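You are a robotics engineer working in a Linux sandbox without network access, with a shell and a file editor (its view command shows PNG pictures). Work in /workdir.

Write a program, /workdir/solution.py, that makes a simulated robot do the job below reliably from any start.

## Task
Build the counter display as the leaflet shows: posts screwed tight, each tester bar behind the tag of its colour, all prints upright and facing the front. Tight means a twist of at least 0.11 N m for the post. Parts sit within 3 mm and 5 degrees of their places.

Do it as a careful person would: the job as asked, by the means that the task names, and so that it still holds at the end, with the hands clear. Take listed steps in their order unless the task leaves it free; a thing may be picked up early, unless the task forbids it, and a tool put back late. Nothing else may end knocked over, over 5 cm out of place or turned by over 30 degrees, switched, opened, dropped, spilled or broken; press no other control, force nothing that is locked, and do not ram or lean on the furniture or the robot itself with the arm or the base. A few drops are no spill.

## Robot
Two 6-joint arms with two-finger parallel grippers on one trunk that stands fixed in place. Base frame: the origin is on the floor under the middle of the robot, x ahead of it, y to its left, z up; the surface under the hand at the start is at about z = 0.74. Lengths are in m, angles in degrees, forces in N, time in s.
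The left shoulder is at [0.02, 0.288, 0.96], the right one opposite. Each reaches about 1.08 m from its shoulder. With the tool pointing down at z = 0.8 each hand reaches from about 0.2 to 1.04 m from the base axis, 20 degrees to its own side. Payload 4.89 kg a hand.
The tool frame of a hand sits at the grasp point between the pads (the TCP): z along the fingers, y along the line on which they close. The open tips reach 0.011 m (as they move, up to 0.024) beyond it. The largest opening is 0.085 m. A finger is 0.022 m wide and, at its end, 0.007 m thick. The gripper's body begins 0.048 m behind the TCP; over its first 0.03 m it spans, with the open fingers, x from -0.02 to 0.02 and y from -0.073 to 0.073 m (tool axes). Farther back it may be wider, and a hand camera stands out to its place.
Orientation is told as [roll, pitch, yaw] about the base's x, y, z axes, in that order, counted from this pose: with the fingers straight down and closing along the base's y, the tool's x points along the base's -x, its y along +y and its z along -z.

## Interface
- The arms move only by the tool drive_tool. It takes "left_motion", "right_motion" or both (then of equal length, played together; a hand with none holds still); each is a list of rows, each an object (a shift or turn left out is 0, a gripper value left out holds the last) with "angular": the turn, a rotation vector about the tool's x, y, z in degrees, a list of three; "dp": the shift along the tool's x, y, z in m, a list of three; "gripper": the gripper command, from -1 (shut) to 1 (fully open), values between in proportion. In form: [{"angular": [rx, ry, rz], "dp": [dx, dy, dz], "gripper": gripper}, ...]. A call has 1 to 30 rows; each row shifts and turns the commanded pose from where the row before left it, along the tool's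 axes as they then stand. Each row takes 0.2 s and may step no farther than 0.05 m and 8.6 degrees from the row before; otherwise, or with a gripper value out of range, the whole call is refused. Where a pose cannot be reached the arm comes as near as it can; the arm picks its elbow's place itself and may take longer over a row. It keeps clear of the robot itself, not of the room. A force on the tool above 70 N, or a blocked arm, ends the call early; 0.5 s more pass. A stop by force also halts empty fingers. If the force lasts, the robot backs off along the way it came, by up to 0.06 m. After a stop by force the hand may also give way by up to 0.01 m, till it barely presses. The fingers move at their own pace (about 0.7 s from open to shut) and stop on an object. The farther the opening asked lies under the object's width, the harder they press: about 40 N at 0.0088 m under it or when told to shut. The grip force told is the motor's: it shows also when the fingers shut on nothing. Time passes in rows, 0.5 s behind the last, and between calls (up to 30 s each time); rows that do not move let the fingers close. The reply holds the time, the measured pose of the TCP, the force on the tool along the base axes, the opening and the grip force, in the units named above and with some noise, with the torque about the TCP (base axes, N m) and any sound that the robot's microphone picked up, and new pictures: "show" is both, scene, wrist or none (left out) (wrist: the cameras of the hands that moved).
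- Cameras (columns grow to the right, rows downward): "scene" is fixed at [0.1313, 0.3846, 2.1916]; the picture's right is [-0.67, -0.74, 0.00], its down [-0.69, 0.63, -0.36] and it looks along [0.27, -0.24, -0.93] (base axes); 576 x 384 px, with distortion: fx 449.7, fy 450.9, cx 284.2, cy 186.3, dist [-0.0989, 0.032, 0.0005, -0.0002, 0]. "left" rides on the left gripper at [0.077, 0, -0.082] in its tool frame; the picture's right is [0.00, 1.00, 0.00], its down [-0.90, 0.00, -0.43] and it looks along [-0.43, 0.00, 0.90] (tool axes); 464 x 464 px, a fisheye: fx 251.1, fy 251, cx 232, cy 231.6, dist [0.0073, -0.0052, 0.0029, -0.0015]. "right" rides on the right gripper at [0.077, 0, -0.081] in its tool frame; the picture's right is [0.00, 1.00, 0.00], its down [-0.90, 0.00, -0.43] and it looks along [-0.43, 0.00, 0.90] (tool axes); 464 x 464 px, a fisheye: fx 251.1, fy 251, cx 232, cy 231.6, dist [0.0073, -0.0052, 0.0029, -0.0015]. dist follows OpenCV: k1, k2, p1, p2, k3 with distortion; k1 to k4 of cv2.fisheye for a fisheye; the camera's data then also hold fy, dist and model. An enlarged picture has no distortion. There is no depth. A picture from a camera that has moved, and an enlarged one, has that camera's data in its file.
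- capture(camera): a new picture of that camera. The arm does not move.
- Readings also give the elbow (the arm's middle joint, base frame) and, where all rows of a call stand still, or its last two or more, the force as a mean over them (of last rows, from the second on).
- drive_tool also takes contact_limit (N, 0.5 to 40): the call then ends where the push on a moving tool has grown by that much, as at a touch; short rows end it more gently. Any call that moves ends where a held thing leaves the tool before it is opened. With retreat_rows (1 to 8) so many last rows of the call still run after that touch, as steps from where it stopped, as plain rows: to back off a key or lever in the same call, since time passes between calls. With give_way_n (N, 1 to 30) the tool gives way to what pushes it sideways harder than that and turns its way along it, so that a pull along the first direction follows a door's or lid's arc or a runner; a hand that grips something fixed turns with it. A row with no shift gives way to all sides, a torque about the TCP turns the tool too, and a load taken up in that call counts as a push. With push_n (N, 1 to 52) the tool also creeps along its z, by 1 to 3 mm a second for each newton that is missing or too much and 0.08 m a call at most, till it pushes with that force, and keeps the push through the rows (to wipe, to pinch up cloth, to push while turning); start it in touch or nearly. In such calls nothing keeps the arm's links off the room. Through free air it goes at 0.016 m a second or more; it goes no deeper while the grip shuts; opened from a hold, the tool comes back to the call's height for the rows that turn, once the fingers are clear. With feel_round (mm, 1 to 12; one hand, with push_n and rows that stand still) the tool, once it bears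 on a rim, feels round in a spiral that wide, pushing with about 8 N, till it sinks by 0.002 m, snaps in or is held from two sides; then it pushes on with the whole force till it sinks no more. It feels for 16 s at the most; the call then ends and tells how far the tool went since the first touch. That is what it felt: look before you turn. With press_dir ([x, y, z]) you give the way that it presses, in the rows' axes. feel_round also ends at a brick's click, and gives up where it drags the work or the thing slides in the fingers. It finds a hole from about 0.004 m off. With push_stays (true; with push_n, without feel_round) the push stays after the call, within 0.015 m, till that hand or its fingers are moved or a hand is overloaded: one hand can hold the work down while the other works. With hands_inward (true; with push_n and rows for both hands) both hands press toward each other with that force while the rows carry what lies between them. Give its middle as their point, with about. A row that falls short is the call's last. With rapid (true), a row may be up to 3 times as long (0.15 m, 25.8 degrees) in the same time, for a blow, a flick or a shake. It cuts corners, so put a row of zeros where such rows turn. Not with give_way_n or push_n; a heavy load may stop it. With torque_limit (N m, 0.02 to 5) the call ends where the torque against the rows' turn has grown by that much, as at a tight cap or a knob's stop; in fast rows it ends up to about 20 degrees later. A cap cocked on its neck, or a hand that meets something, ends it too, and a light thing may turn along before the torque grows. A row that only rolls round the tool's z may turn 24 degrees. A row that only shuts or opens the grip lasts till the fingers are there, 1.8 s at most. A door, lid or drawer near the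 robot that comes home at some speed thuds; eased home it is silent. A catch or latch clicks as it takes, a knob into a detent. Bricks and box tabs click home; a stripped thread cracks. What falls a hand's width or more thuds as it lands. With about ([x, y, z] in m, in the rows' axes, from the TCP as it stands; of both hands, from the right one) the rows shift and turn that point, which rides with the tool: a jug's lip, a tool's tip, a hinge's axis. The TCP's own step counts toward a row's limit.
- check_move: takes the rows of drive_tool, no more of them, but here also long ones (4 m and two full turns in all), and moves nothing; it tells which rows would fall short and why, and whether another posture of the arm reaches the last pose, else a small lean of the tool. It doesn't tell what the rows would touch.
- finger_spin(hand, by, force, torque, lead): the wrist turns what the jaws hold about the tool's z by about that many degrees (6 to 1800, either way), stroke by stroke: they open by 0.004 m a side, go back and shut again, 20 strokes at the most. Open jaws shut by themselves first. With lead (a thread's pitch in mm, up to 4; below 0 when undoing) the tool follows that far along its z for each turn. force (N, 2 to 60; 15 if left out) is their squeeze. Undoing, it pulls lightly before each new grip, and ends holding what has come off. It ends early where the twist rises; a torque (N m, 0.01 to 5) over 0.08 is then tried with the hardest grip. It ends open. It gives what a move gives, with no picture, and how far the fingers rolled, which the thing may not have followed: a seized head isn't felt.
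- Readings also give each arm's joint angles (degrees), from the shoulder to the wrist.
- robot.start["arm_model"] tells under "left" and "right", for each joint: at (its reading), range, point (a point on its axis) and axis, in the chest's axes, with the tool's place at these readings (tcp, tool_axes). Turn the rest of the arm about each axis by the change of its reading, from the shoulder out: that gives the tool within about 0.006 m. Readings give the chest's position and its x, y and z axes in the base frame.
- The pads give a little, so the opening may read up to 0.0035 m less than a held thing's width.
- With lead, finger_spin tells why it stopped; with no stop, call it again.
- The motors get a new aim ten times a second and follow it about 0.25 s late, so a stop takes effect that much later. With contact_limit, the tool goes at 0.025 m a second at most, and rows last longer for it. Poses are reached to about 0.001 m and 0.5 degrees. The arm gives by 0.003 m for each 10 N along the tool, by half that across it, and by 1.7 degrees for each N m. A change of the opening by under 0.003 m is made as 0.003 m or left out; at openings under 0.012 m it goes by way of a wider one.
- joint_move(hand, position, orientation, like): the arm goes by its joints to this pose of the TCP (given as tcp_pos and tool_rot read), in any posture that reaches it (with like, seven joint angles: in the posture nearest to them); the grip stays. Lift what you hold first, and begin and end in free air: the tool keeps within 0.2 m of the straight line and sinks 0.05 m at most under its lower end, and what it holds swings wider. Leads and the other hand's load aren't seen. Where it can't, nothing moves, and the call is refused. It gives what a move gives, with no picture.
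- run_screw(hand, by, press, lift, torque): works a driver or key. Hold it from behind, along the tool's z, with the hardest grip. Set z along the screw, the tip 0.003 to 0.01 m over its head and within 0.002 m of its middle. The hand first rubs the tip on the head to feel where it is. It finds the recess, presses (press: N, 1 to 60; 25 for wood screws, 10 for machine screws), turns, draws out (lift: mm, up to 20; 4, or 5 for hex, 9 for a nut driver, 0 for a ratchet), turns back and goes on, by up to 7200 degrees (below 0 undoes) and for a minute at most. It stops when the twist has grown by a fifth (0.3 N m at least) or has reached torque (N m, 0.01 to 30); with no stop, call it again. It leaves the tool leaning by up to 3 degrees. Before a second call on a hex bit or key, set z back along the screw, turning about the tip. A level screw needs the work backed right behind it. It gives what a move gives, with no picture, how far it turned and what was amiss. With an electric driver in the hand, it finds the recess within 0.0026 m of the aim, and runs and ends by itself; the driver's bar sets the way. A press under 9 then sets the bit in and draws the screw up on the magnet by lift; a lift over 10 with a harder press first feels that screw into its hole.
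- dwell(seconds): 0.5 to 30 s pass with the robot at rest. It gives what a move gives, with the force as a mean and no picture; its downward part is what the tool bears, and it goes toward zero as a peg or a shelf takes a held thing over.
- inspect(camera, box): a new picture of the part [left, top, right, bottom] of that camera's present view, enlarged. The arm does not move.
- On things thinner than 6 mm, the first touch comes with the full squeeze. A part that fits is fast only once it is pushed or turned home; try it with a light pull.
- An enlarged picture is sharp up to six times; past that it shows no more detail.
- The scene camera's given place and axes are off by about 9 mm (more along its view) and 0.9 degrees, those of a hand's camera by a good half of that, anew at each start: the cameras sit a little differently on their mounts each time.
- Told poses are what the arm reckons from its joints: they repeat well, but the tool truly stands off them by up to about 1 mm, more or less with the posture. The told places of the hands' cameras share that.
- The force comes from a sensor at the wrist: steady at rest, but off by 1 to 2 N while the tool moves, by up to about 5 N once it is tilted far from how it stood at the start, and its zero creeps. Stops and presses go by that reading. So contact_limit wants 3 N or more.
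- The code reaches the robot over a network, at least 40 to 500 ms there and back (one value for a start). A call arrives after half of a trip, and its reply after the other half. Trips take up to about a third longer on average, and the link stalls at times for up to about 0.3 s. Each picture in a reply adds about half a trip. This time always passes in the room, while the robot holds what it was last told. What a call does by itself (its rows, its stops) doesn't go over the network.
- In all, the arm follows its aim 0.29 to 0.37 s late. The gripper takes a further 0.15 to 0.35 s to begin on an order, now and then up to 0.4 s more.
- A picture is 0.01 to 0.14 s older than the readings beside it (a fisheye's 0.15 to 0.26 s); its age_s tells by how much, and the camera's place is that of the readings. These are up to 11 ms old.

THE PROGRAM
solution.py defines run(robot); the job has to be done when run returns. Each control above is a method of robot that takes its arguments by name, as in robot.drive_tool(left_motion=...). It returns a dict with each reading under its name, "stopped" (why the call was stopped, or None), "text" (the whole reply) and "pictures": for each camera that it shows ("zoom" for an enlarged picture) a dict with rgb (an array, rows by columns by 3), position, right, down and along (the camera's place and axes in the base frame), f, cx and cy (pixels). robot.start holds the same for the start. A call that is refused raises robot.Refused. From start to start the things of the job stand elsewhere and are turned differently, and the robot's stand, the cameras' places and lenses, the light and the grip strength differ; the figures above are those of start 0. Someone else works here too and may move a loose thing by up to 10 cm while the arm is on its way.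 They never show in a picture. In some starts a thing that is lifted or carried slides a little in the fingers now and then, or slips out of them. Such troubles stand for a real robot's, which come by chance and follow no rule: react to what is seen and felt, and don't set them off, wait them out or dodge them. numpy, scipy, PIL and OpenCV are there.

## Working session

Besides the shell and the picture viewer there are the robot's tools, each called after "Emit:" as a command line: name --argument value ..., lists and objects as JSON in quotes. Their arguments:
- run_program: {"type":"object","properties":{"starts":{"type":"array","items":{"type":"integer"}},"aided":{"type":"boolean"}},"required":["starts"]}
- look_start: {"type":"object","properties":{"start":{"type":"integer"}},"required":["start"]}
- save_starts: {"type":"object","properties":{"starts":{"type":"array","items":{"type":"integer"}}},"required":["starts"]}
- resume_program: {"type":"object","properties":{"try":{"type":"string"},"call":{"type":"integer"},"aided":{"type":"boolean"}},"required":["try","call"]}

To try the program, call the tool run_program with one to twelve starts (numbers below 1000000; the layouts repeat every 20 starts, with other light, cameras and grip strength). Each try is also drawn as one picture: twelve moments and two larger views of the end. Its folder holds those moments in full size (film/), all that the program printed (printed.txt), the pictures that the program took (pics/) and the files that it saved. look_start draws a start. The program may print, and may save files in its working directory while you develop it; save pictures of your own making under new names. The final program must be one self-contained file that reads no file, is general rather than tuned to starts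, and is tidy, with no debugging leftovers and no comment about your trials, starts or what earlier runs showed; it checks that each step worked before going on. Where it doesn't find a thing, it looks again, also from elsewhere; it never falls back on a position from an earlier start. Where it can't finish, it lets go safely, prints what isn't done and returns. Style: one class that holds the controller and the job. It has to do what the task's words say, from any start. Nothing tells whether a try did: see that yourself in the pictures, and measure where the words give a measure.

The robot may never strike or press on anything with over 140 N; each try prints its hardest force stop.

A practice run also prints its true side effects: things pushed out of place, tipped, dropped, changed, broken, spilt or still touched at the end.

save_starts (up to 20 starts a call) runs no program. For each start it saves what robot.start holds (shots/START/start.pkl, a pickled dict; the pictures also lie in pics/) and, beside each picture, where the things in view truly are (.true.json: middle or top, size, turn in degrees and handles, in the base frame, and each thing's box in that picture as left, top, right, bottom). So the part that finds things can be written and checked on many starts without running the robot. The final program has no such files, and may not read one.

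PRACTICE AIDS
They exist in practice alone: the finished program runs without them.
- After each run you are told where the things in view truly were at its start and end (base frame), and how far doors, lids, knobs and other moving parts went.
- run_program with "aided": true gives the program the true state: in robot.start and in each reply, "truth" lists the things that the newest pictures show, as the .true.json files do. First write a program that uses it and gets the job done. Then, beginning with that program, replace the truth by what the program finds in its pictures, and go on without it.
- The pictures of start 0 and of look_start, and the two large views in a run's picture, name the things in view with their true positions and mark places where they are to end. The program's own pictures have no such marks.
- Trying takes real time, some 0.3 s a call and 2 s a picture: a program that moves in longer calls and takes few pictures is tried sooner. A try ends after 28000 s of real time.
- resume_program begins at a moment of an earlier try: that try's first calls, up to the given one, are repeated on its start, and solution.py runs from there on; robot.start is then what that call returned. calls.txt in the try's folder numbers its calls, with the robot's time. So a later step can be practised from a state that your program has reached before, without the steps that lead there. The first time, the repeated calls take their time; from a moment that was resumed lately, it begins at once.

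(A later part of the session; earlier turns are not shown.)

```bash
cd /workdir; wc src/*; cat src/a_head.py
```

```text
   471   3687  23637 src/a_head.py
   235   1611  13811 src/b_motion.py
    85    560   5291 src/c_vision.py
    16    119   1147 src/collect.py
   347   2683  21395 src/d_fit.py
   157   1111   9082 src/e_find.py
   140    936   8727 src/e_trace.py
   262   1798  15937 src/f_grasp.py
   233   1395  12897 src/g_job.py
     4      3     52 src/y_tail.py
    60    326   3229 src/z_dev.py
  2010  14229 115205 total
"""Builds the counter display: cheeks, posts, shelves, tags, tester bars and header.

Parts are found by fitting their shapes to the hand cameras' pictures. A pose is a 4 x 4
matrix in the robot's base frame. A part's own frame has its origin under its middle, x to
the back of the finished display, y to the left and z up. Shapes are given in millimetres.
"""
import itertools
from types import SimpleNamespace as Record

import cv2
import numpy as np
from scipy import ndimage
from scipy.spatial.transform import Rotation

MM = 0.001
DEG = np.pi / 180
X, Y, Z = np.eye(3)
SIDE = {"left": 1, "right": -1}
OTHER = {"left": "right", "right": "left"}

# The tool pointing down, its camera's place, each arm's first joint and where its hand waits.
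DOWN = np.diag([-1.0, 1.0, -1.0, 1.0])
LENS = np.array([0.077, 0.0, -0.082])
HUB = {"left": np.array([0.06, 0.42, 0.96]), "right": np.array([0.06, -0.42, 0.96])}
PARKING = {"left": (0.38, 0.36, 1.1), "right": (0.38, -0.45, 1.1)}

# Radii of the balls that enclose an arm: three wrist housings, two links between them, the forearm.
GIRTHS = np.array([0.052, 0.06, 0.068, 0.052, 0.066, 0.06, 0.06, 0.06])

# A colour is a stretch in (log red/green, log blue/green), a slack round it and a range of
# log brightness, all counted from the table's wood.
COLOURS = {
    "teal": ((-0.38, 0.21), (-1.3, 0.17), 0.08, -2.0, 0.1),
    "white": ((-0.11, 0.19), (-0.14, 0.25), 0.05, -0.15, 1.0),
    "wood": ((0.06, -0.12), (0.35, -0.5), 0.08, -1.8, -0.25),
    "mint": ((-0.5, 0.18), (-1.1, 0.2), 0.09, -0.9, 0.3),
    "rose": ((0.1, 0.3), (0.3, 0.38), 0.07, -1.1, 0.2),
    "oat": ((-0.05, 0.04), (-0.03, -0.04), 0.05, -0.7, 0.3),
    "charcoal": ((-0.13, 0.24), (-0.18, 0.33), 0.05, -2.5, -0.55),
}

# blocks: x, y and z range, rounding, colour.  rods: x, y, z range, radius, colour.
# pockets: x and y range, z.  holes: x, y, z, radius.  marks: x, y and z range, colour.
# pillow: x, y, z and rounding along one long edge of a pack, from its middle to its fin.
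# prints: x of a face, then y and z of the corners of a line that is printed on it.
SHAPES = {
    "base": dict(
        blocks=[(-104, 104, -155, 155, 0, 18, 0, "teal")],
        rods=[(82, y, 18, 31, 4, None) for y in (110, -110)],
        pockets=[(-88.5, 44.5, y - 5.5, y + 5.5, 18) for y in (136, -136)]),
    "cheek": dict(
        blocks=[(4, 65.7, -5, 5, 0, 88, 0.6, "wood"), (-65.7, 4, -5, 5, 0, 28, 0.6, "wood")],
        rods=[(36, 0, 88, 101, 3.5, None), (-36.7, 0, 28, 41, 3.5, None)]),
    "post": dict(rods=[(0, 0, 0, 190, 11, "wood"), (0, 0, 190, 205, 3.5, None)]),
    "shelf": dict(
        blocks=[(-28, 28, -146, 146, 0, 18, 0, "white")],
        pockets=[(-0.4, 22.2, y - 59.4, y + 59.4, 18) for y in (64, -64)]
        + [(-23.5, -16.7, y - 23.5, y + 23.5, 18) for y in (64, -64)],
        holes=[(0, y, 18, 3.9) for y in (136, -136)],
        marks=[(-29, -27, -146, 146, 0, 18, None)]),
    "tag": dict(blocks=[(-3, 3, -23, 23, 0, 27, 0.6, "own")], marks=[(-4, 4, -24, 24, 0, 14, None)]),
    "bar": dict(
        blocks=[(-10.5, 10.5, -41, 41, 0, 61, 8, None), (-0.4, 0.4, -57.3, 57.3, 0, 61, 0, None)],
        pillow=[(10, 0, 60.5, 5.6), (10, 35.6, 58.8, 3.9), (9.7, 41.4, 57.4, 5), (8, 47.1, 58.7, 1.4),
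                (3.9, 50, 58.6, 1.3), (1.5, 52.3, 59, 0)],
        prints=[(-10.5, -6, 54, -40, 54, -40, 42, -8.5, 42, -8.5, 34.8, 5.5, 34.8, 5.7, 50, -5, 50),
                (-10.5, 28.5, 45, 28.5, 35, 18.5, 35, 18.5, 45), (-10.5, 40, 18.3, -40, 18.3)],
        marks=[(-11, 11, -40, 40, 55, 62, "own"), (-11, -10, -40, 40, 29, 32, "own"), (-11, -10, 7, 17, 29, 50, "own"),
               (10, 11, -40, 40, 36, 39, "own"), (10, 11, -40, 40, 48, 50, "own"), (-11, 11, -40, 40, -1, 1, "own"),
               (-1, 1, -58, 58, -1, 60, None)]),
    "header": dict(
        blocks=[(-13, 13, -124, 124, 0, 12, 0, "teal"), (-3, 3, -95, 95, 12, 91, 0, "teal")],
        holes=[(0, y, 12, 4.7) for y in (110, -110)],
        marks=[(-2.9, 4, -96, 96, 13, 92, "white")]),
}

# The leaflet's order: kind, colour, index of the part that carries it (0 is the base), place on that.
LEAFLET = [
    ("cheek", None, 0, (-22, 136, 6)), ("cheek", None, 0, (-22, -136, 6)),
    ("post", None, 0, (82, 110, 18)), ("post", None, 0, (82, -110, 18)),
    ("shelf", None, 0, (-58.4, 0, 34)), ("shelf", None, 0, (14.3, 0, 94)),
    ("tag", "mint", 5, (-20.1, 64, 7)), ("tag", "rose", 5, (-20.1, -64, 7)),
    ("tag", "charcoal", 6, (-20.1, 64, 7)), ("tag", "oat", 6, (-20.1, -64, 7)),
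    ("bar", "mint", 5, (10.9, 64, 6)), ("bar", "rose", 5, (10.9, -64, 6)),
    ("bar", "charcoal", 6, (10.9, 64, 6)), ("bar", "oat", 6, (10.9, -64, 6)),
    ("header", None, 0, (82, 0, 208)),
]

# How far a post is screwed down, and with what twist in N m.
THREAD, TWIST = 6 * MM, 0.17

# How many spots are tried for a seat after the first, second and third look at it.
PECKS = (5, 9, 16)

# How deep a part goes into its seat, from what depth on it may be pushed, and its play in x and y.
FITS = {"cheek": (12, 5, 0.6, 0.6), "post": (7, 2, 0.8, 0.8), "shelf": (14, 2, 1.2, 1.2),
        "tag": (11, 2, 0.4, 0.5), "bar": (12, 2, 0.8, 1.8), "header": (15, 2, 1.8, 1.8)}

# Ways to take a part: cost, closing axis, width, points for the pads to cover.
GRASPS = {
    "cheek": [(0, Y, 10, [(22, 0, 72)]), (1, X, 62, [(35, 0, 55)]), (3, Y, 10, [(-52, 0, 14), (52, 0, 14)]),
              (3, Z, 28, [(-12, 0, 14), (-56, 0, 14)])],
    "post": [(0, Y, 22, [(0, 0, 162)]), (1, Y, 22, [(0, 0, 100)]), (4, Y, 22, [(0, 0, 30)])],
    "shelf": [(0, X, 56, [(0, 0, 11)]), (1, X, 56, [(0, 45, 11), (0, -45, 11)]), (1, Z, 18, [(20, 0, 9), (-20, 0, 9)])],
    "tag": [(0, X, 6, [(0, 0, 22.5)]), (1, Y, 46, [(0, 0, 12)]), (2, Y, 46, [(0, 0, z) for z in (4, 17, 22)]),
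            (2, X, 6, [(0, 0, 4.5), (0, 18, 13.5), (0, -18, 13.5)]), (3, Z, 27, [(0, y, 13.5) for y in (0, 16, -16)])]
    + [(5, np.cos(a) * Y + np.sin(a) * Z, 46 * np.cos(a) + 27 * abs(np.sin(a)), [(0, 0, 13.5)])
       for a in np.array([15, -15, 30, -30, 45, -45]) * DEG],
    "bar": [(0, X, 21, [(0, 0, 52)]), (1, Z, 61, [(0, 28, 30.5), (0, -28, 30.5)]),
            (2, X, 21, [(0, 0, 9), (0, 32, 30.5), (0, -32, 30.5)]), (2, Z, 61, [(0, 0, 30.5)])],
    "header": [(0, X, 6, [(0, 0, 70)]), (1, X, 6, [(0, 55, 70), (0, -55, 70)]), (1, Z, 12, [(9, 0, 6), (-9, 0, 6)]),
               (1, X, 26, [(0, 0, 4)]), (4, X, 6, [(0, 82, 60), (0, -82, 60)])],
}

# Faces that tell which way round a part is: x, the least share of the print that stands out,
# then y and z ranges of print and of plain ground.
PRINTS = {
    "tag": [(-3, 0.3, [(-7, 7, 15.5, 22)], [(-21.5, -20, 14, 24), (20, 21.5, 14, 24), (-18, 18, 24.5, 25)])],
    "bar": [(-10.5, 0.72, [(19, 28, 36, 48), (-6, 4, 36, 48)], [(8, 15, 34, 46), (31, 37, 33, 43), (-39, -31, 32, 39)]),
            (10.5, 0.68, [(-12, 14, 15, 30)], [(-14, 14, 35, 39), (-21, -17, 15, 30), (20, 23, 15, 30)])],
}

# The piece of rack, or the peg, that keeps a part upright.
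RACKS = {"cheek": (-50, 50, -11, 11, -3, 12), "post": (-4, 4, -4, 4, -3, 12),
         "tag": (-28, 28, -15, 15, -3, 8), "bar": (-28, 28, -35, 35, -3, 12)}

# How a part that doesn't stand upright may lie, as turns in degrees.
LYING = {"base": [], "cheek": [90 * X, -90 * X], "post": [90 * X], "shelf": [90 * Y, -90 * Y, 180 * Y],
         "tag": [90 * Y, -90 * Y], "bar": [90 * Y, -90 * Y], "header": [97 * Y, -97 * Y]}

# How far a part that has been knocked may lean in its rack or on a neighbour.
LEANING = {"cheek": 9 * X, "tag": 12 * Y, "bar": 14 * Y}

# Stretches of the table round the base (x and y range) and the parts that are sought there first.
ZONES = [((-250, 150, 160, 560), ("shelf", "cheek")), ((0, 350, -500, -100), ("header",)),
         ((-230, 100, -500, -170), ("post", "bar", "tag")), ((-330, -110, -220, 220), ()), ((110, 330, -200, 160), ())]

# Spaces round the base that the hands keep out of: the wall, the leaflet and the shop's stock.
KEEP_OUT = [(-900, 900, 620, 900, 0, 1500), (165, 600, 80, 620, 0, 280), (-300, 600, -900, -520, 0, 90)]

# Spaces that the hands also keep out of until the parts in them have been found.
UNSEEN = [(-400, 400, -600, 600, 0, 110), (-400, 400, -600, -300, 0, 220)]

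# Scores of a fit: worth a closer look, enough to follow a known part, to accept a find, beyond doubt.
MAYBE, SEEN, FOUND, SURE = 0.23, 0.33, 0.44, 0.55

# How far before a part the hand stops to look, and the size of the cells in which a fallen part is traced.
STANDOFF, CELL = 0.07, 0.004


#DEV{
class Spy:
    def __init__(self, robot):
        self.inner, self.truth = robot, {}

    def __getattr__(self, name):
        call = getattr(self.inner, name)
        if name not in ("capture", "inspect"):
            return call

        def wrapped(**k):
            reply = call(**k)
            self.truth = reply.get("truth") or (self.truth if name == "inspect" else [])
            return reply
        return wrapped


#DEV}
def frame(shift=(0, 0, 0), turn=(0, 0, 0)):
    """The pose, or stack of poses, with this position and rotation vector."""
    shift, turn = np.broadcast_arrays(np.asarray(shift, float), np.asarray(turn, float))
    pose = np.tile(np.eye(4), shift.shape[:-1] + (1, 1))
    rotation = Rotation.from_rotvec(turn.reshape(-1, 3).copy()).as_matrix()
    pose[..., :3, :3] = rotation.reshape(shift.shape + (3,))
    pose[..., :3, 3] = shift
    return pose


def from_axes(x, y, z, origin=(0, 0, 0)):
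    pose = np.eye(4)
    pose[:3] = np.column_stack([x, y, z, origin])
    return pose


def inverse(pose):
    return np.linalg.inv(pose)


def carry(pose, points):
    """Points (..., n, 3) moved by poses (..., 4, 4)."""
    return (pose[..., :3, :3] @ points.swapaxes(-1, -2) + pose[..., :3, 3:]).swapaxes(-1, -2)


def dot(a, b):
    return np.einsum("...i,...i", a, b)


def norm(vectors):
    return np.sqrt(dot(vectors, vectors))


def unit(vectors):
    return vectors / (norm(vectors)[..., None] + 1e-12)


def difference(start, end):
    """The shift and the turn, in base axes, that lead from one pose to another."""
    turn = Rotation.from_matrix(end[:3, :3] @ start[:3, :3].T).as_rotvec()
    return end[:3, 3] - start[:3, 3], turn


def between(start, end, shares):
    """Poses at these shares of the straight way from one pose to another."""
    shift, turn = difference(start, end)
    shares = np.asarray(shares, float)[..., None]
    poses = frame(turn=shares * turn) @ start
    poses[..., :3, 3] = start[:3, 3] + shares * shift
    return poses


def tilt(pose):
    """The angle between a pose's z and the vertical, either way up."""
    return np.arctan2(norm(pose[:2, 2]), abs(pose[2, 2]))


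def square(middle, reach):
    """The x and y range round a point."""
    return np.repeat(middle[:2], 2) + np.array([-1, 1, -1, 1]) * reach


def ring(count):
    """So many level directions all round."""
    angles = np.arange(count)[:, None] * 2 * np.pi / count
    return np.cos(angles) * X + np.sin(angles) * Y


def yaws(count):
    """So many even turns round z."""
    return frame(turn=np.arange(count)[:, None] * 2 * np.pi / count * Z)


def combined(first, second):
    """Each of the first poses times each of the second."""
    return (first[:, None] @ second).reshape(-1, 4, 4)


def downward(count, *leans):
    """Tool poses, turned so many ways, that point straight down or lean all round by these degrees."""
    return combined(frame(turn=np.vstack([0 * Z] + [lean * DEG * ring(8) for lean in leans])), yaws(count) @ DOWN)


def best_of(poses, count, measure):
    """So many of the poses with the highest measure, the best first."""
    values = [measure(poses[i:i + 4000]) for i in range(0, len(poses), 4000)]
    return poses[np.argsort(-np.concatenate([[], *values]))[:count]]


def boxes_of(ranges, scale=MM):
    """Boxes (pose of the middle, half sizes) for rows of x, y and z ranges."""
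    ranges = np.array(ranges, float).reshape(-1, 3, 2) * scale
    return frame(ranges.mean(2)), np.abs(ranges[..., 1] - ranges[..., 0]) / 2


def below(height):
    """A box that fills the room before the robot up to this height."""
    return boxes_of([(0, 2, -2, 2, 0, height)], 1)


def joined(groups):
    """One set of boxes out of several."""
    return tuple(np.concatenate(column) for column in zip(*groups))


def point_gaps(points, boxes, half):
    """Least distance of each of the points (..., 3) from any of the boxes."""
    local = carry(inverse(boxes), points.reshape(-1, 3))
    return norm(np.maximum(np.abs(local) - half[:, None], 0)).min(0).reshape(points.shape[:-1])


def box_gaps(poses, half, others, other_half):
    """Least gap between each of the boxes (..., n) and any of the other boxes (m)."""
    flat = poses.reshape(-1, 4, 4)
    half = np.broadcast_to(half, poses.shape[:-2] + (3,)).reshape(-1, 3)
    back = inverse(others)
    middles = carry(back, flat[:, :3, 3])
    rough = np.linalg.norm(np.maximum(np.abs(middles) - other_half[:, None], 0), axis=2)
    j, i = np.nonzero(rough - np.linalg.norm(half, axis=1) < 0.03)
    own = np.swapaxes(back[j, :3, :3] @ flat[i, :3, :3], 1, 2)
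    crossed = np.cross(np.eye(3)[:, None], own[:, None]).reshape(-1, 9, 3) + 1e-7 * Z
    axes = np.concatenate([np.broadcast_to(np.eye(3), own.shape), own, unit(crossed)], 1)
    apart = (np.abs(axes @ middles[j, i][..., None]) - np.abs(axes) @ other_half[j][..., None]
             - np.abs(axes @ np.swapaxes(own, 1, 2)) @ half[i][..., None])
    gaps = np.full(len(flat), 0.03)
    np.minimum.at(gaps, i, apart[..., 0].max(1, initial=-1))
    return gaps.reshape(poses.shape[:-2])


def ray_box(origins, rays, pose, half):
    """How far the rays run till they meet the box; infinite where they miss it."""
    start = (origins - pose[:3, 3]) @ pose[:3, :3]
    rays = rays @ pose[:3, :3] + 1e-12
    low, high = (-half - start) / rays, (half - start) / rays
    enter, leave = np.minimum(low, high).max(-1), np.maximum(low, high).min(-1)
    return np.where((enter < leave) & (leave > 0), enter, np.inf)


def fingertip(width):
    """How far the fingertips reach beyond the TCP at this opening."""
    return np.sqrt(0.0575 ** 2 - (width / 2 - 0.0055) ** 2) - 0.033


def gripper_boxes(width):
    """The gripper in its tool frame; the last box is its camera."""
    pad, tip = width / 2 / MM, fingertip(width) / MM
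    knuckle, wide = pad + 31, 62 + 0.28 * pad
    finger = [(11, pad, pad + 7.5, tip - 6, tip), (11, pad, pad + 14.5, tip - 43, tip - 6),
              (14, pad + 2, knuckle, tip - 53, tip - 43),
              (15, pad + 2, (knuckle + wide) / 2, tip - 72, tip - 53),
              (19, 10, wide, -78 - 0.4 * pad, tip - 72)]
    return boxes_of([(-x, x, s * a, s * b, c, d) for x, a, b, c, d in finger for s in (1, -1)]
                    + [(-20, 20, -38, 38, -100, -48), (-36, 36, -36, 36, -200, -95),
                       (-58, -30, -18, 18, -125, -84), (66, 100, -20, 20, -118, -80)])


def make_shape(blocks=(), rods=(), pockets=(), holes=(), pillow=(), prints=(), marks=()):
    """Samples of a shape's edges and coloured faces, and the boxes that it fills."""
    edges, skin = [], []
    ranges = [b[:6] for b in blocks] + [(x - r, x + r, y - r, y + r, a, b) for x, y, a, b, r, _ in rods]
    limits = np.array(ranges, float).reshape(-1, 3, 2)
    pitch = max(np.ptp(limits) / 30, 2.5)

    def spaced(start, end, least=5):
        count = max(least, int(np.linalg.norm(end - start) / pitch))
        return start + (np.arange(count)[:, None] + 1) / (count + 1) * (end - start)

    def buried(point, own):
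        inside = ((point > limits[..., 0]) & (point < limits[..., 1])).all(1)
        return np.delete(inside, own).any()

    def line(start, end, first, second, radius=0, own=-1):
        for point in spaced(start, end):
            rim = point + radius * unit(first + second)
            if own < 0 or not any(buried(rim + s * (first - second), own) for s in (1, -1)):
                edges.append((point, unit(end - start), first, second, radius, own))

    def paint(point, normal, colour, own):
        for mark in marks:
            if (mark[0:6:2] <= point).all() and (point <= mark[1:6:2]).all():
                colour = mark[6]
        if colour and not buried(point + normal, own):
            skin.append((point, normal, colour))

    for own, (*_, radius, colour) in enumerate(blocks):
        middle, half = limits[own].mean(1), np.ptp(limits[own], axis=1) / 2
        for (a, b, c), s in itertools.product([(X, Y, Z), (Y, Z, X), (Z, X, Y)], (1, -1)):
            for t in (1, -1) if colour else ():
                corner, run = middle + (s * a + t * b) * (half - radius), c * (half - radius)
                line(corner - run, corner + run, s * a, t * b, radius, own)
            inner = np.maximum(half - radius, half / 2)
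            for u, v in itertools.product(spaced(-b * inner, b * inner, 1), spaced(-c * inner, c * inner, 1)):
                paint(middle + s * a * half + u + v, s * a, colour, own)
    for own, (x, y, low, high, radius, colour) in enumerate(rods, len(blocks)):
        foot, head = np.array([x, y, low], float), np.array([x, y, high], float)
        for out in ring(4):
            line(foot, head, out, np.cross(Z, out), radius, own)
        for out in ring(0 if colour else 12):
            edges.append((head + (radius - 0.9) * out - 0.9 * Z, np.cross(Z, out), Z, out, 0.9, own))
        for out in ring(20 if colour else 0):
            edges += [(end + radius * out, np.cross(Z, out), up, out, 0, own) for end, up in ((foot, -Z), (head, Z))]
            for point in spaced(foot, head)[::3]:
                paint(point + radius * out, out, colour, own)
    for x0, x1, y0, y1, z in pockets:
        corners = np.array([(x0, y0, z), (x1, y0, z), (x1, y1, z), (x0, y1, z)], float)
        for start, end in zip(corners, np.roll(corners, -1, 0)):
            line(start, end, Z, np.cross(Z, unit(end - start)))
    for sx, sy, sz in itertools.product((1, -1), repeat=3) if pillow else ():
        middle = limits[0].mean(1)
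        knots = (np.array(pillow)[:, :3] - middle) * (sx, sy, sz) + middle
        for start, end, (*_, radius) in zip(knots, knots[1:], pillow):
            along = unit(end - start)
            out, up = unit(np.cross(along, Z)) * sx * sy, unit(np.cross(X, along)) * sy * sz
            edges += [(point - radius * (out + up), along, up, out, radius, int(radius < 2))
                      for point in spaced(start, end, 3)]
            if start[1] and sz > 0:
                edges += [(point - 2 * out, Z, before, out, 2, 1)
                          for point in spaced(start * (1, 1, 0) + 6 * Z, start - 6 * Z)[::2]]
            before = out
        fin = middle + sy * limits[1, 1, 1] * Y
        faces = unit(0.1 * sy * Y + X), unit(0.1 * sy * Y - X)
        edges += [(fin + (sx + 2) * sz * z * Z, Z, *faces, 0, 1) for z in (6, 9)]
    for x, *course in prints:
        corners = np.array([(x, y, z) for y, z in zip(course[::2], course[1::2])])
        legible = unit(np.sign(x) * X - 0.4 * Z)
        for start, end in zip(corners, corners[1:]):
            edges += [(point, unit(end - start), legible, legible, 0, -1) for point in spaced(start, end, 2)]
    for x, y, z, radius in holes:
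        edges += [((x, y, z) + radius * out, np.cross(Z, out), Z, -out, 0, -1) for out in ring(8)]
    return packed(edges, skin, limits)


def packed(edges, skin, limits):
    """A shape in metres, its samples shuffled so that any first few stand for the whole."""
    order = np.random.default_rng(0).permutation
    point, along, first, second, radius, owner = map(np.float32, zip(*[edges[i] for i in order(len(edges))]))
    spot, facing, colour = map(np.array, zip(*[skin[i] for i in order(len(skin))[:120]]))
    corners = np.array(list(itertools.chain(*[itertools.product(*limit) for limit in limits]))) * MM
    return Record(point=point * MM, along=along, first=first, second=second, radius=radius * MM, owner=owner,
                  spot=np.float32(spot * MM), facing=np.float32(facing), colour=colour, boxes=boxes_of(limits),
                  corners=corners, middle=(corners.min(0) + corners.max(0)) / 2, size=norm(np.ptp(corners, axis=0)),
                  edges=edges, skin=skin, limits=limits)


def assemble(pieces):
    """One shape out of several, each with its shift, without the samples that lie under another piece."""
    edges, skin, limits = [], [], []
    for shape, shift in pieces:
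        edges += [(point + shift, *rest, own + len(limits) * (own >= 0)) for point, *rest, own in shape.edges]
        skin += [(point + shift, *rest) for point, *rest in shape.skin]
        limits += list(shape.limits + np.array(shift)[:, None])
    low, high = np.array(limits).transpose(2, 0, 1)

    def covered(point):
        return ((low[:, :2] < point[:2]).all(1) & (point[:2] < high[:, :2]).all(1) & (point[2] < low[:, 2] + 13)).any()

    return packed([edge for edge in edges if not covered(edge[0] + (edge[4] + 1) * (edge[2] + edge[3]))],
                  [spot for spot in skin if spot[1][2] > 0 and not covered(spot[0] + Z)], np.array(limits))


def make_grasps(shape, ways):
    """Tool poses in the part's frame, from all sides and to several depths, with their widths and costs."""
    grasps = []
    for cost, axis, width, anchors in ways:
        alongs = frame(turn=np.arange(0, 360, 15)[:, None] * DEG * axis)[:, :3, :3] @ (Y if axis[0] else X)
        poses, half = gripper_boxes((width + 3) * MM)
        for anchor, along, past, closing in itertools.product(anchors, alongs, (8, 4.5, 1.5, 0), (axis, -axis)):
            origin = np.multiply(anchor, MM) + (past * MM - fingertip(width * MM)) * along
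            tool = from_axes(np.cross(closing, along), closing, along, origin)
            if box_gaps(tool @ poses, half, *shape.boxes).min() > MM:
                grasps.append(Record(tool=tool, width=width * MM, cost=cost + (8 - past) * 0.12))
    return grasps


def project(view, points, camera=None):
    """Pixels of points, and the points' distances from the camera."""
    back = inverse(view.camera if camera is None else camera).astype(points.dtype)
    x, y, z = np.moveaxis(carry(back, points), -1, 0)
    across = np.sqrt(x * x + y * y) + 1e-9
    if view.lens is None:
        scale = 1 / np.maximum(z, 1e-3)
    else:
        angle = np.arctan2(across, z)
        scale = angle * np.polyval(view.lens, angle * angle) / across
    return np.moveaxis([x * scale, y * scale], 0, -1) * view.focal + view.centre, np.sqrt(across * across + z * z)


def edge_misses(view, pose, points, pixels, normals, camera=None):
    """How many pixels the points of a shape at this pose lie beside the edges that they were matched with."""
    return dot(project(view, carry(pose, points), camera)[0] - pixels, normals)


def outline(shape, poses, eye, count=None):
    """Where the shape's edges lie as seen from the eye, which show, and which are its silhouette."""
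    point, first, second, radius = (a[:count] for a in (shape.point, shape.first, shape.second, shape.radius))
    eyes = np.einsum("...ji,...j->...i", poses[..., :3, :3], np.float32(eye) - poses[..., :3, 3])
    a = eyes @ first.T - (point * first).sum(1) - radius / 2
    b = eyes @ second.T - (point * second).sum(1) - radius / 2
    rim = (a > 0) != (b > 0)
    out = np.where(rim, np.abs(b), 1)[..., None, :] * first.T + np.where(rim, np.abs(a), 1)[..., None, :] * second.T
    out, turns = unit(out.swapaxes(-1, -2)), poses * np.float32([1, 1, 1, 0])
    along, out, shows = carry(turns, shape.along[:count]), carry(turns, out), rim | ((a > 0) & (radius < 1.5 * MM))
    return carry(poses, point) + radius[:, None] * out, along, out, shows, rim
```

```bash
cd /workdir; cat src/f_grasp.py
```

```text
    # ------------------------------------------------------------------ choosing grasps

    def place(self, part):
        """Where the part goes when it is put in; a post stands on its thread until it is screwed down."""
        return part.carrier.pose @ frame(THREAD * Z * (part.kind == "post")) @ part.seat

    def hover(self, part):
        """Where the part is held to line it up: over its place, or before it if it would hide the posts."""
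        return self.place(part) @ frame(np.array([-45 * (part.kind == "header"), 0, FITS[part.kind][0] + 18]) * MM)

    def alternatives(self, part, picking):
        """Turns of the part that make no difference to a grasp, or that the closing jaws make up for."""
        if part.kind == "post":
            return yaws(12), np.zeros(12)
        leans = np.array([0, 4, -4, 8, -8] if picking and part.kind == "shelf" else [0])
        middle = frame(part.shape.middle)
        return middle @ frame(turn=leans[:, None] * DEG * Y) @ inverse(middle), np.abs(leans) * 0.2

    def released(self, grasp):
        return max(grasp.width + 0.005, 0.0125)

    def options(self, hand, part, grasps, picking, shift=0 * Z):
        """For each grasp, its cost where the part is picked up or put in, and the part's best turn for it."""
        pose = frame(shift) @ part.pose if picking else self.place(part)
        turns, extra = self.alternatives(part, picking)
        floor = carry(pose, part.shape.corners)[:, 2].min()
        obstacles = joined([self.obstacles(part), below(floor)])
        tools = pose @ turns[:, None] @ np.array([grasp.tool for grasp in grasps])
        widths = np.array([grasp.width + 0.008 if picking else self.released(grasp) for grasp in grasps])
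        costs = np.full(tools.shape[:2], np.inf)
        for width in set(widths):
            some = tools[:, widths == width].reshape(-1, 4, 4)
            path = [some, some @ frame(-0.03 * Z), some @ frame(-STANDOFF * Z), frame(0.04 * Z) @ some]
            gaps = np.min([self.clearance(hand, poses, width, obstacles) for poses in path], axis=0)
            _, roll, housings = self.arm(hand, some)
            cost = (4 * (1 + some[:, 2, 2]) + 120 * np.maximum(0.003 - gaps, 0) + np.maximum(np.abs(roll) - 1.4, 0)
                    + 6 * np.maximum(np.linalg.norm(housings[:, 2] - HUB[hand], axis=1) - 0.74, 0)
                    + 10 * np.maximum(-SIDE[hand] * some[:, 1, 3] - 0.22, 0))
            costs[:, widths == width] = np.where(gaps > 0.3 * MM, cost, np.inf).reshape(len(turns), -1)
        costs += extra[:, None]
        return costs.min(0), turns[costs.argmin(0)]

    def plan_pick(self, part):
        """The hand, grasp and turn with which the part is best taken to its place, or else to a freer spot."""
        grasps, obstacles = self.grasps[part.kind], self.obstacles(part)
        picks = {hand: self.options(hand, part, grasps, True) for hand in SIDE}
        puts = {hand: self.options(hand, part, grasps, False) for hand in SIDE}
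        weary = {hand: 0.6 * max(sum(tried == hand for tried, _ in part.tried) - 1, 0) for hand in SIDE}
        choices = [(grasp.cost + picks[hand][0][i] + min(puts[hand][0][i], 9) + 0.3 * part.tried.count((hand, i))
                    + weary[hand], hand, i)
                   for hand in SIDE for i, grasp in enumerate(grasps) if picks[hand][0][i] < np.inf]
        for aside, (cost, hand, i) in itertools.product((False, True), sorted(choices)[:60]):
            grasp, turn = grasps[i], picks[hand][1][i]
            tool = part.pose @ turn @ grasp.tool
            if aside:
                onward = frame(0.05 * Z) @ part.pose @ turn
            elif puts[hand][0][i] < np.inf:
                onward = self.hover(part) @ puts[hand][1][i]
            else:
                onward = self.plan_handover(hand, part, grasp, puts[OTHER[hand]][0])[0]
            around = joined([self.obstacles()] + self.other_arm(hand, parked=True))
            if (onward is not None
                    and self.route(hand, self.tool(hand), tool @ frame(-STANDOFF * Z), grasp.width + 0.02, around)
                    and self.route(hand, frame(0.03 * Z) @ tool, onward @ grasp.tool, grasp.width, obstacles,
                                   self.load(part, inverse(grasp.tool)))):
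                self.log("  plan", part.name, hand, "cost %.1f" % cost, "ASIDE" * aside, "width", grasp.width, "along", grasp.tool[:3, 2].round(2), (grasp.tool[:3, 3] / MM).round())  #DEV
                part.tried.append((hand, i))
                return hand, grasp, turn
        self.make_room(part)
        raise RuntimeError(f"no hand could take the {part.name} where it lay")

    def make_room(self, part):
        """Frees a part that the jaws can't get round: drags it or, after that, moves a loose neighbour aside."""
        loose = [p for p in self.things[1:] if not (p.placed or p.lost or p.carrier.lost or p.drags)]
        gaps = [box_gaps(*self.load(part, part.pose), *self.load(p, p.pose)).min() for p in loose]
        if part.drags and min(gaps, default=1) < 0.025:
            self.log("  !ROOM", loose[np.argmin(gaps)].name)  #DEV
            self.set_down(self.pick(loose[np.argmin(gaps)]))
        else:
            part.drags += 1
            self.drag(part)

    def plan_drag(self, part):
        """A hand, the pose in which its shut jaws bear on the part, and a shift that makes the part fit to be taken."""
        obstacles, (boxes, half) = self.obstacles(part), self.load(part, part.pose)
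        bulk = np.prod(half, axis=1).argmax()
        run = boxes[bulk, :3, half[bulk].argmax()] * half[bulk].max()
        turns, grasps = downward(24, 15, 30), self.grasps[part.kind]
        tips = (fingertip(0) + 0.01 * (1 - turns[:, 2:3, 2] ** 2)) * turns[:, :3, 2]
        lengths = np.roll([0.015, 0.025, 0.045, 0.07, 0.12], 1 - part.drags)
        for graze, share, length, way in itertools.product((MM, 9 * MM), (0, 0.7, -0.7), lengths, ring(16)):
            steps = frame(np.linspace(0, length, 7)[:, None] * way + 0.004 * Z)
            gaps = box_gaps(steps[:, None] @ boxes, half, *obstacles).min(1)
            if gaps.min() < min(gaps[0], 0) - graze:
                continue
            above = boxes[bulk, :3, 3] + share * run + Z
            tools = frame(above - Z * min(ray_box(above, -Z, *box) for box in zip(boxes, half)) - tips) @ turns
            path = [step @ tools for step in steps[::2]] + [tools @ frame(-STANDOFF * Z)]
            for hand in sorted(SIDE, key=lambda hand: -SIDE[hand] * above[1]):
                free = np.min([self.clearance(hand, poses, 0, obstacles) for poses in path], axis=0)
                if free.max() > MM and all(self.options(hand, part, grasps, True, far * way)[0].min() < 8
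                                           for far in (length, 0.75 * length)):
                    worth = np.minimum(free, 0.005) - 0.01 * turns[:, 2, 2] - (free < MM)
                    return hand, tools[worth.argmax()], length * way
        raise RuntimeError(f"no hand can get at the {part.name}")

    def drag(self, part):
        """Draws a part that the jaws can't get round into the open, under their tips."""
        hand, tool, shift = self.plan_drag(part)
        self.log("  DRAG", part.name, hand, (shift / MM).round(), tool[:3, 2].round(2))  #DEV
        self.park(OTHER[hand])
        self.grip(hand, 0)
        self.travel(hand, tool @ frame(-STANDOFF * Z))
        self.drive(hand, tool @ frame(-0.015 * Z), tool @ frame(0.012 * Z), step=0.003, contact_limit=5)
        self.drive(hand, frame(shift) @ self.aim[hand], step=0.003, push_n=6)
        self.back_off(hand)
        part.pose, part.lost = frame(shift) @ part.pose, True

    def plan_handover(self, giver, part, grasp, puts):
        """The part's pose in the air and the other hand's grasp, given that hand's costs at the place."""
        taker, grasps = OTHER[giver], self.grasps[part.kind]
        poses, half = gripper_boxes(grasp.width + 0.008)
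        giving = joined([(tool @ poses, half) for tool in (grasp.tool, grasp.tool @ frame(-0.03 * Z))])
        spots = frame([(x, -0.03, self.table + z) for x in (0.45, 0.55) for z in (0.3, 0.38)])
        turns = frame(turn=Rotation.random(700, random_state=self.random).as_rotvec()) @ frame(-part.shape.middle)
        airs = combined(spots, turns)
        costs, obstacles = puts + [other.cost for other in grasps], self.obstacles(part)
        airs = airs[box_gaps(*self.load(part, airs[:, None]), *obstacles).min(1) > 0.025]
        for i in np.argsort(costs)[:np.isfinite(costs).sum()]:
            other = grasps[i]
            poses, half = gripper_boxes(other.width + 0.016)
            backed = other.tool @ frame(-np.array([0, 0.03, STANDOFF])[:, None] * Z)
            side_by_side = other.tool[:3, 2] @ grasp.tool[:3, 2] > 0.4
            if side_by_side or box_gaps(backed[:, None] @ poses, half, *giving).min() < 0.002:
                continue
            tools = {giver: airs @ grasp.tool, taker: airs @ other.tool}
            worth = 0
            for hand, tool in tools.items():
                good, roll, housings = self.arm(hand, tool)
                good &= self.arm(hand, tool @ frame(-STANDOFF * Z))[0]
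                aside = (SIDE[hand] * (housings[..., 1] + 0.03)).min(1)
                ease = 5 * aside - tool[:, 2, 2] - 0.3 * np.abs(roll)
                worth = worth + np.where(good & (aside > 0.03), ease, -np.inf)
            best = np.argsort(-worth)[:min(40, np.isfinite(worth).sum())]
            gaps = np.min([self.clearance(hand, tool[best] @ frame(-back * Z), 0.085, obstacles)
                           for hand, tool in tools.items() for back in (0, STANDOFF)], axis=0)
            if (gaps > 0.025).any():
                return airs[best[gaps > 0.025][0]], other
        return None, None

    # ------------------------------------------------------------------ taking and giving

    def stand_off(self, hand, part, grasp, tool):
        """Opens the jaws as far as there is room round the grasp and brings the hand in line with it."""
        obstacles = joined([self.obstacles(part)] + self.other_arm(hand))
        widths = np.minimum(grasp.width + np.array([0.02, 0.014, 0.008]), 0.085)
        gaps = [min(self.clearance(hand, tool[None], width, obstacles)[0], 0.004) for width in widths]
        self.grip(hand, widths[np.argmax(np.array(gaps) > max(gaps) - MM)])
        self.travel(hand, tool @ frame(-STANDOFF * Z))

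    def back_off(self, hand, distance=STANDOFF):
        self.drive(hand, self.aim[hand] @ frame(-distance * Z), step=0.015)

    def advance(self, hand, part, tool):
        """Brings the open jaws round the part, or backs off and raises if they meet something."""
        for way in ([tool @ frame(-0.04 * Z), tool], [tool]):
            self.drive(hand, *way, step=0.005, contact_limit=6)
            if self.offset(hand, tool) < 0.003:
                return
            self.log("  !advance", self.state["stopped"], *[(v / MM).round(1) for v in difference(self.tool(hand), tool)], self.state[hand + "_force"])  #DEV
            if not self.state["stopped"]:
                break
        self.drive(hand, tool @ frame(-STANDOFF * Z), step=0.015)
        raise RuntimeError(f"the {hand} hand met something on its way to the {part.name}")

    def shut_on(self, hand, part, grasp, pose):
        """Shuts the jaws on the part at this pose, or backs off and raises if they don't hold it."""
        opening = self.width(hand)
        self.grip(hand, 0)
        self.log("  shut", hand, self.width(hand), self.state[hand + "_finger_force"], self.state[hand + "_force"])  #DEV
        if not self.firm(hand, grasp):
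            self.grip(hand, opening)
            self.back_off(hand)
            raise RuntimeError(f"the jaws didn't close on the {part.name}")
        self.held[hand], part.grasp, part.hold = part, grasp, inverse(self.tool(hand)) @ pose

    def let_go(self, hand, width):
        self.held[hand] = None
        self.grip(hand, width)
        self.back_off(hand)

    def approach(self, part, plan):
        """Brings open jaws round a part at rest, after a last look at it; gives the hand, grasp and turn."""
        for _ in range(5):
            if part.lost:
                self.locate(part)
            if not part.before:
                self.watch(part)
            hand, grasp, turn = plan(part)
            self.park(OTHER[hand])
            self.stand_off(hand, part, grasp, part.pose @ turn @ grasp.tool)
            expected, views = part.pose, self.close_views(hand, carry(part.pose, part.shape.corners))
            self.keep("approach", views, part=part.name)  #DEV
            if not self.follow(part, views):
                self.miss(part)
            elif self.apart(part, part.pose, expected) < 0.008:
                self.advance(hand, part, part.pose @ turn @ grasp.tool)
                return hand, grasp, turn
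        raise RuntimeError(f"the {part.name} isn't seen clearly from near by")

    def pick(self, part):
        """Takes the part and lifts it out of its stand; gives the hand that holds it."""
        try:
            hand, grasp, turn = self.approach(part, self.plan_pick)
            self.shut_on(hand, part, grasp, part.pose @ turn)
        except RuntimeError:
            self.miss(part)
            raise
        self.move_clear(hand, 0.03, unit(np.vstack([Z, Z + ring(8), Z + 3 * ring(8)])) if part.askew else Z[None], 0)
        return hand

    def hand_over(self, giver, part):
        """Passes the part to the other hand, in a grasp with which that can put it in."""
        taker = OTHER[giver]
        self.park(taker)
        self.follow_hold(part, self.close_views(giver, carry(part.pose, part.shape.corners)))
        given = Record(tool=inverse(part.hold), width=part.grasp.width)
        puts = self.options(taker, part, self.grasps[part.kind], False)[0]
        for _ in range(8):
            pose, grasp = self.plan_handover(giver, part, given, puts)
            if grasp:
                break
        else:
            self.set_down(giver)
            raise RuntimeError(f"the {part.name} can't be passed to the {taker} hand")
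        self.travel(giver, pose @ given.tool)
        self.follow_hold(part, self.close_views(giver, carry(part.pose, part.shape.corners)))
        self.stand_off(taker, part, grasp, part.pose @ grasp.tool)
        self.keep("handover", self.close_views(taker, carry(part.pose, part.shape.corners)), part=part.name)  #DEV
        self.advance(taker, part, part.pose @ grasp.tool)
        self.shut_on(taker, part, grasp, part.pose)
        self.let_go(giver, min(given.width + 0.008, 0.085))
        self.park(giver)

    def set_down(self, hand):
        """Lays what the hand holds on a free spot of the table and lets go."""
        part, base = self.held[hand], self.base.pose[:3, 3]
        spots = frame([base + (x, y, 0.03) for x in np.arange(-0.12, 0.3, 0.05) for y in np.arange(-0.4, 0.5, 0.05)])
        rests = combined(frame(turn=np.array([0 * Z] + LYING[part.kind]) * DEG), self.alternatives(part, False)[0])
        lying = [rest for rest in rests if (rest @ inverse(part.hold))[2, 2] < -0.5] or [DOWN @ part.hold]
        tools = []
        for rest, yaw in itertools.product(lying, yaws(4)):
            foot = (*self.middle(part, rest)[:2], carry(rest, part.shape.corners)[:, 2].min())
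            tools.extend(spots @ yaw @ inverse(frame(foot)) @ rest @ inverse(part.hold))
        tools, width = np.array(tools), self.width(hand) + 0.02
        gaps = self.clearance(hand, tools, width, self.surroundings(hand), self.load(part, part.hold))
        cost = norm(tools[:, :3, 3] - self.tool(hand)[:3, 3]) + tools[:, 2, 2] - 50 * gaps
        self.travel(hand, *tools[cost.argsort()[:40:5]])
        self.drive(hand, frame(-0.04 * Z) @ self.aim[hand], step=0.003, contact_limit=5)
        self.let_go(hand, min(self.width(hand) + 0.012, 0.085))
        part.askew, part.before = True, None
```

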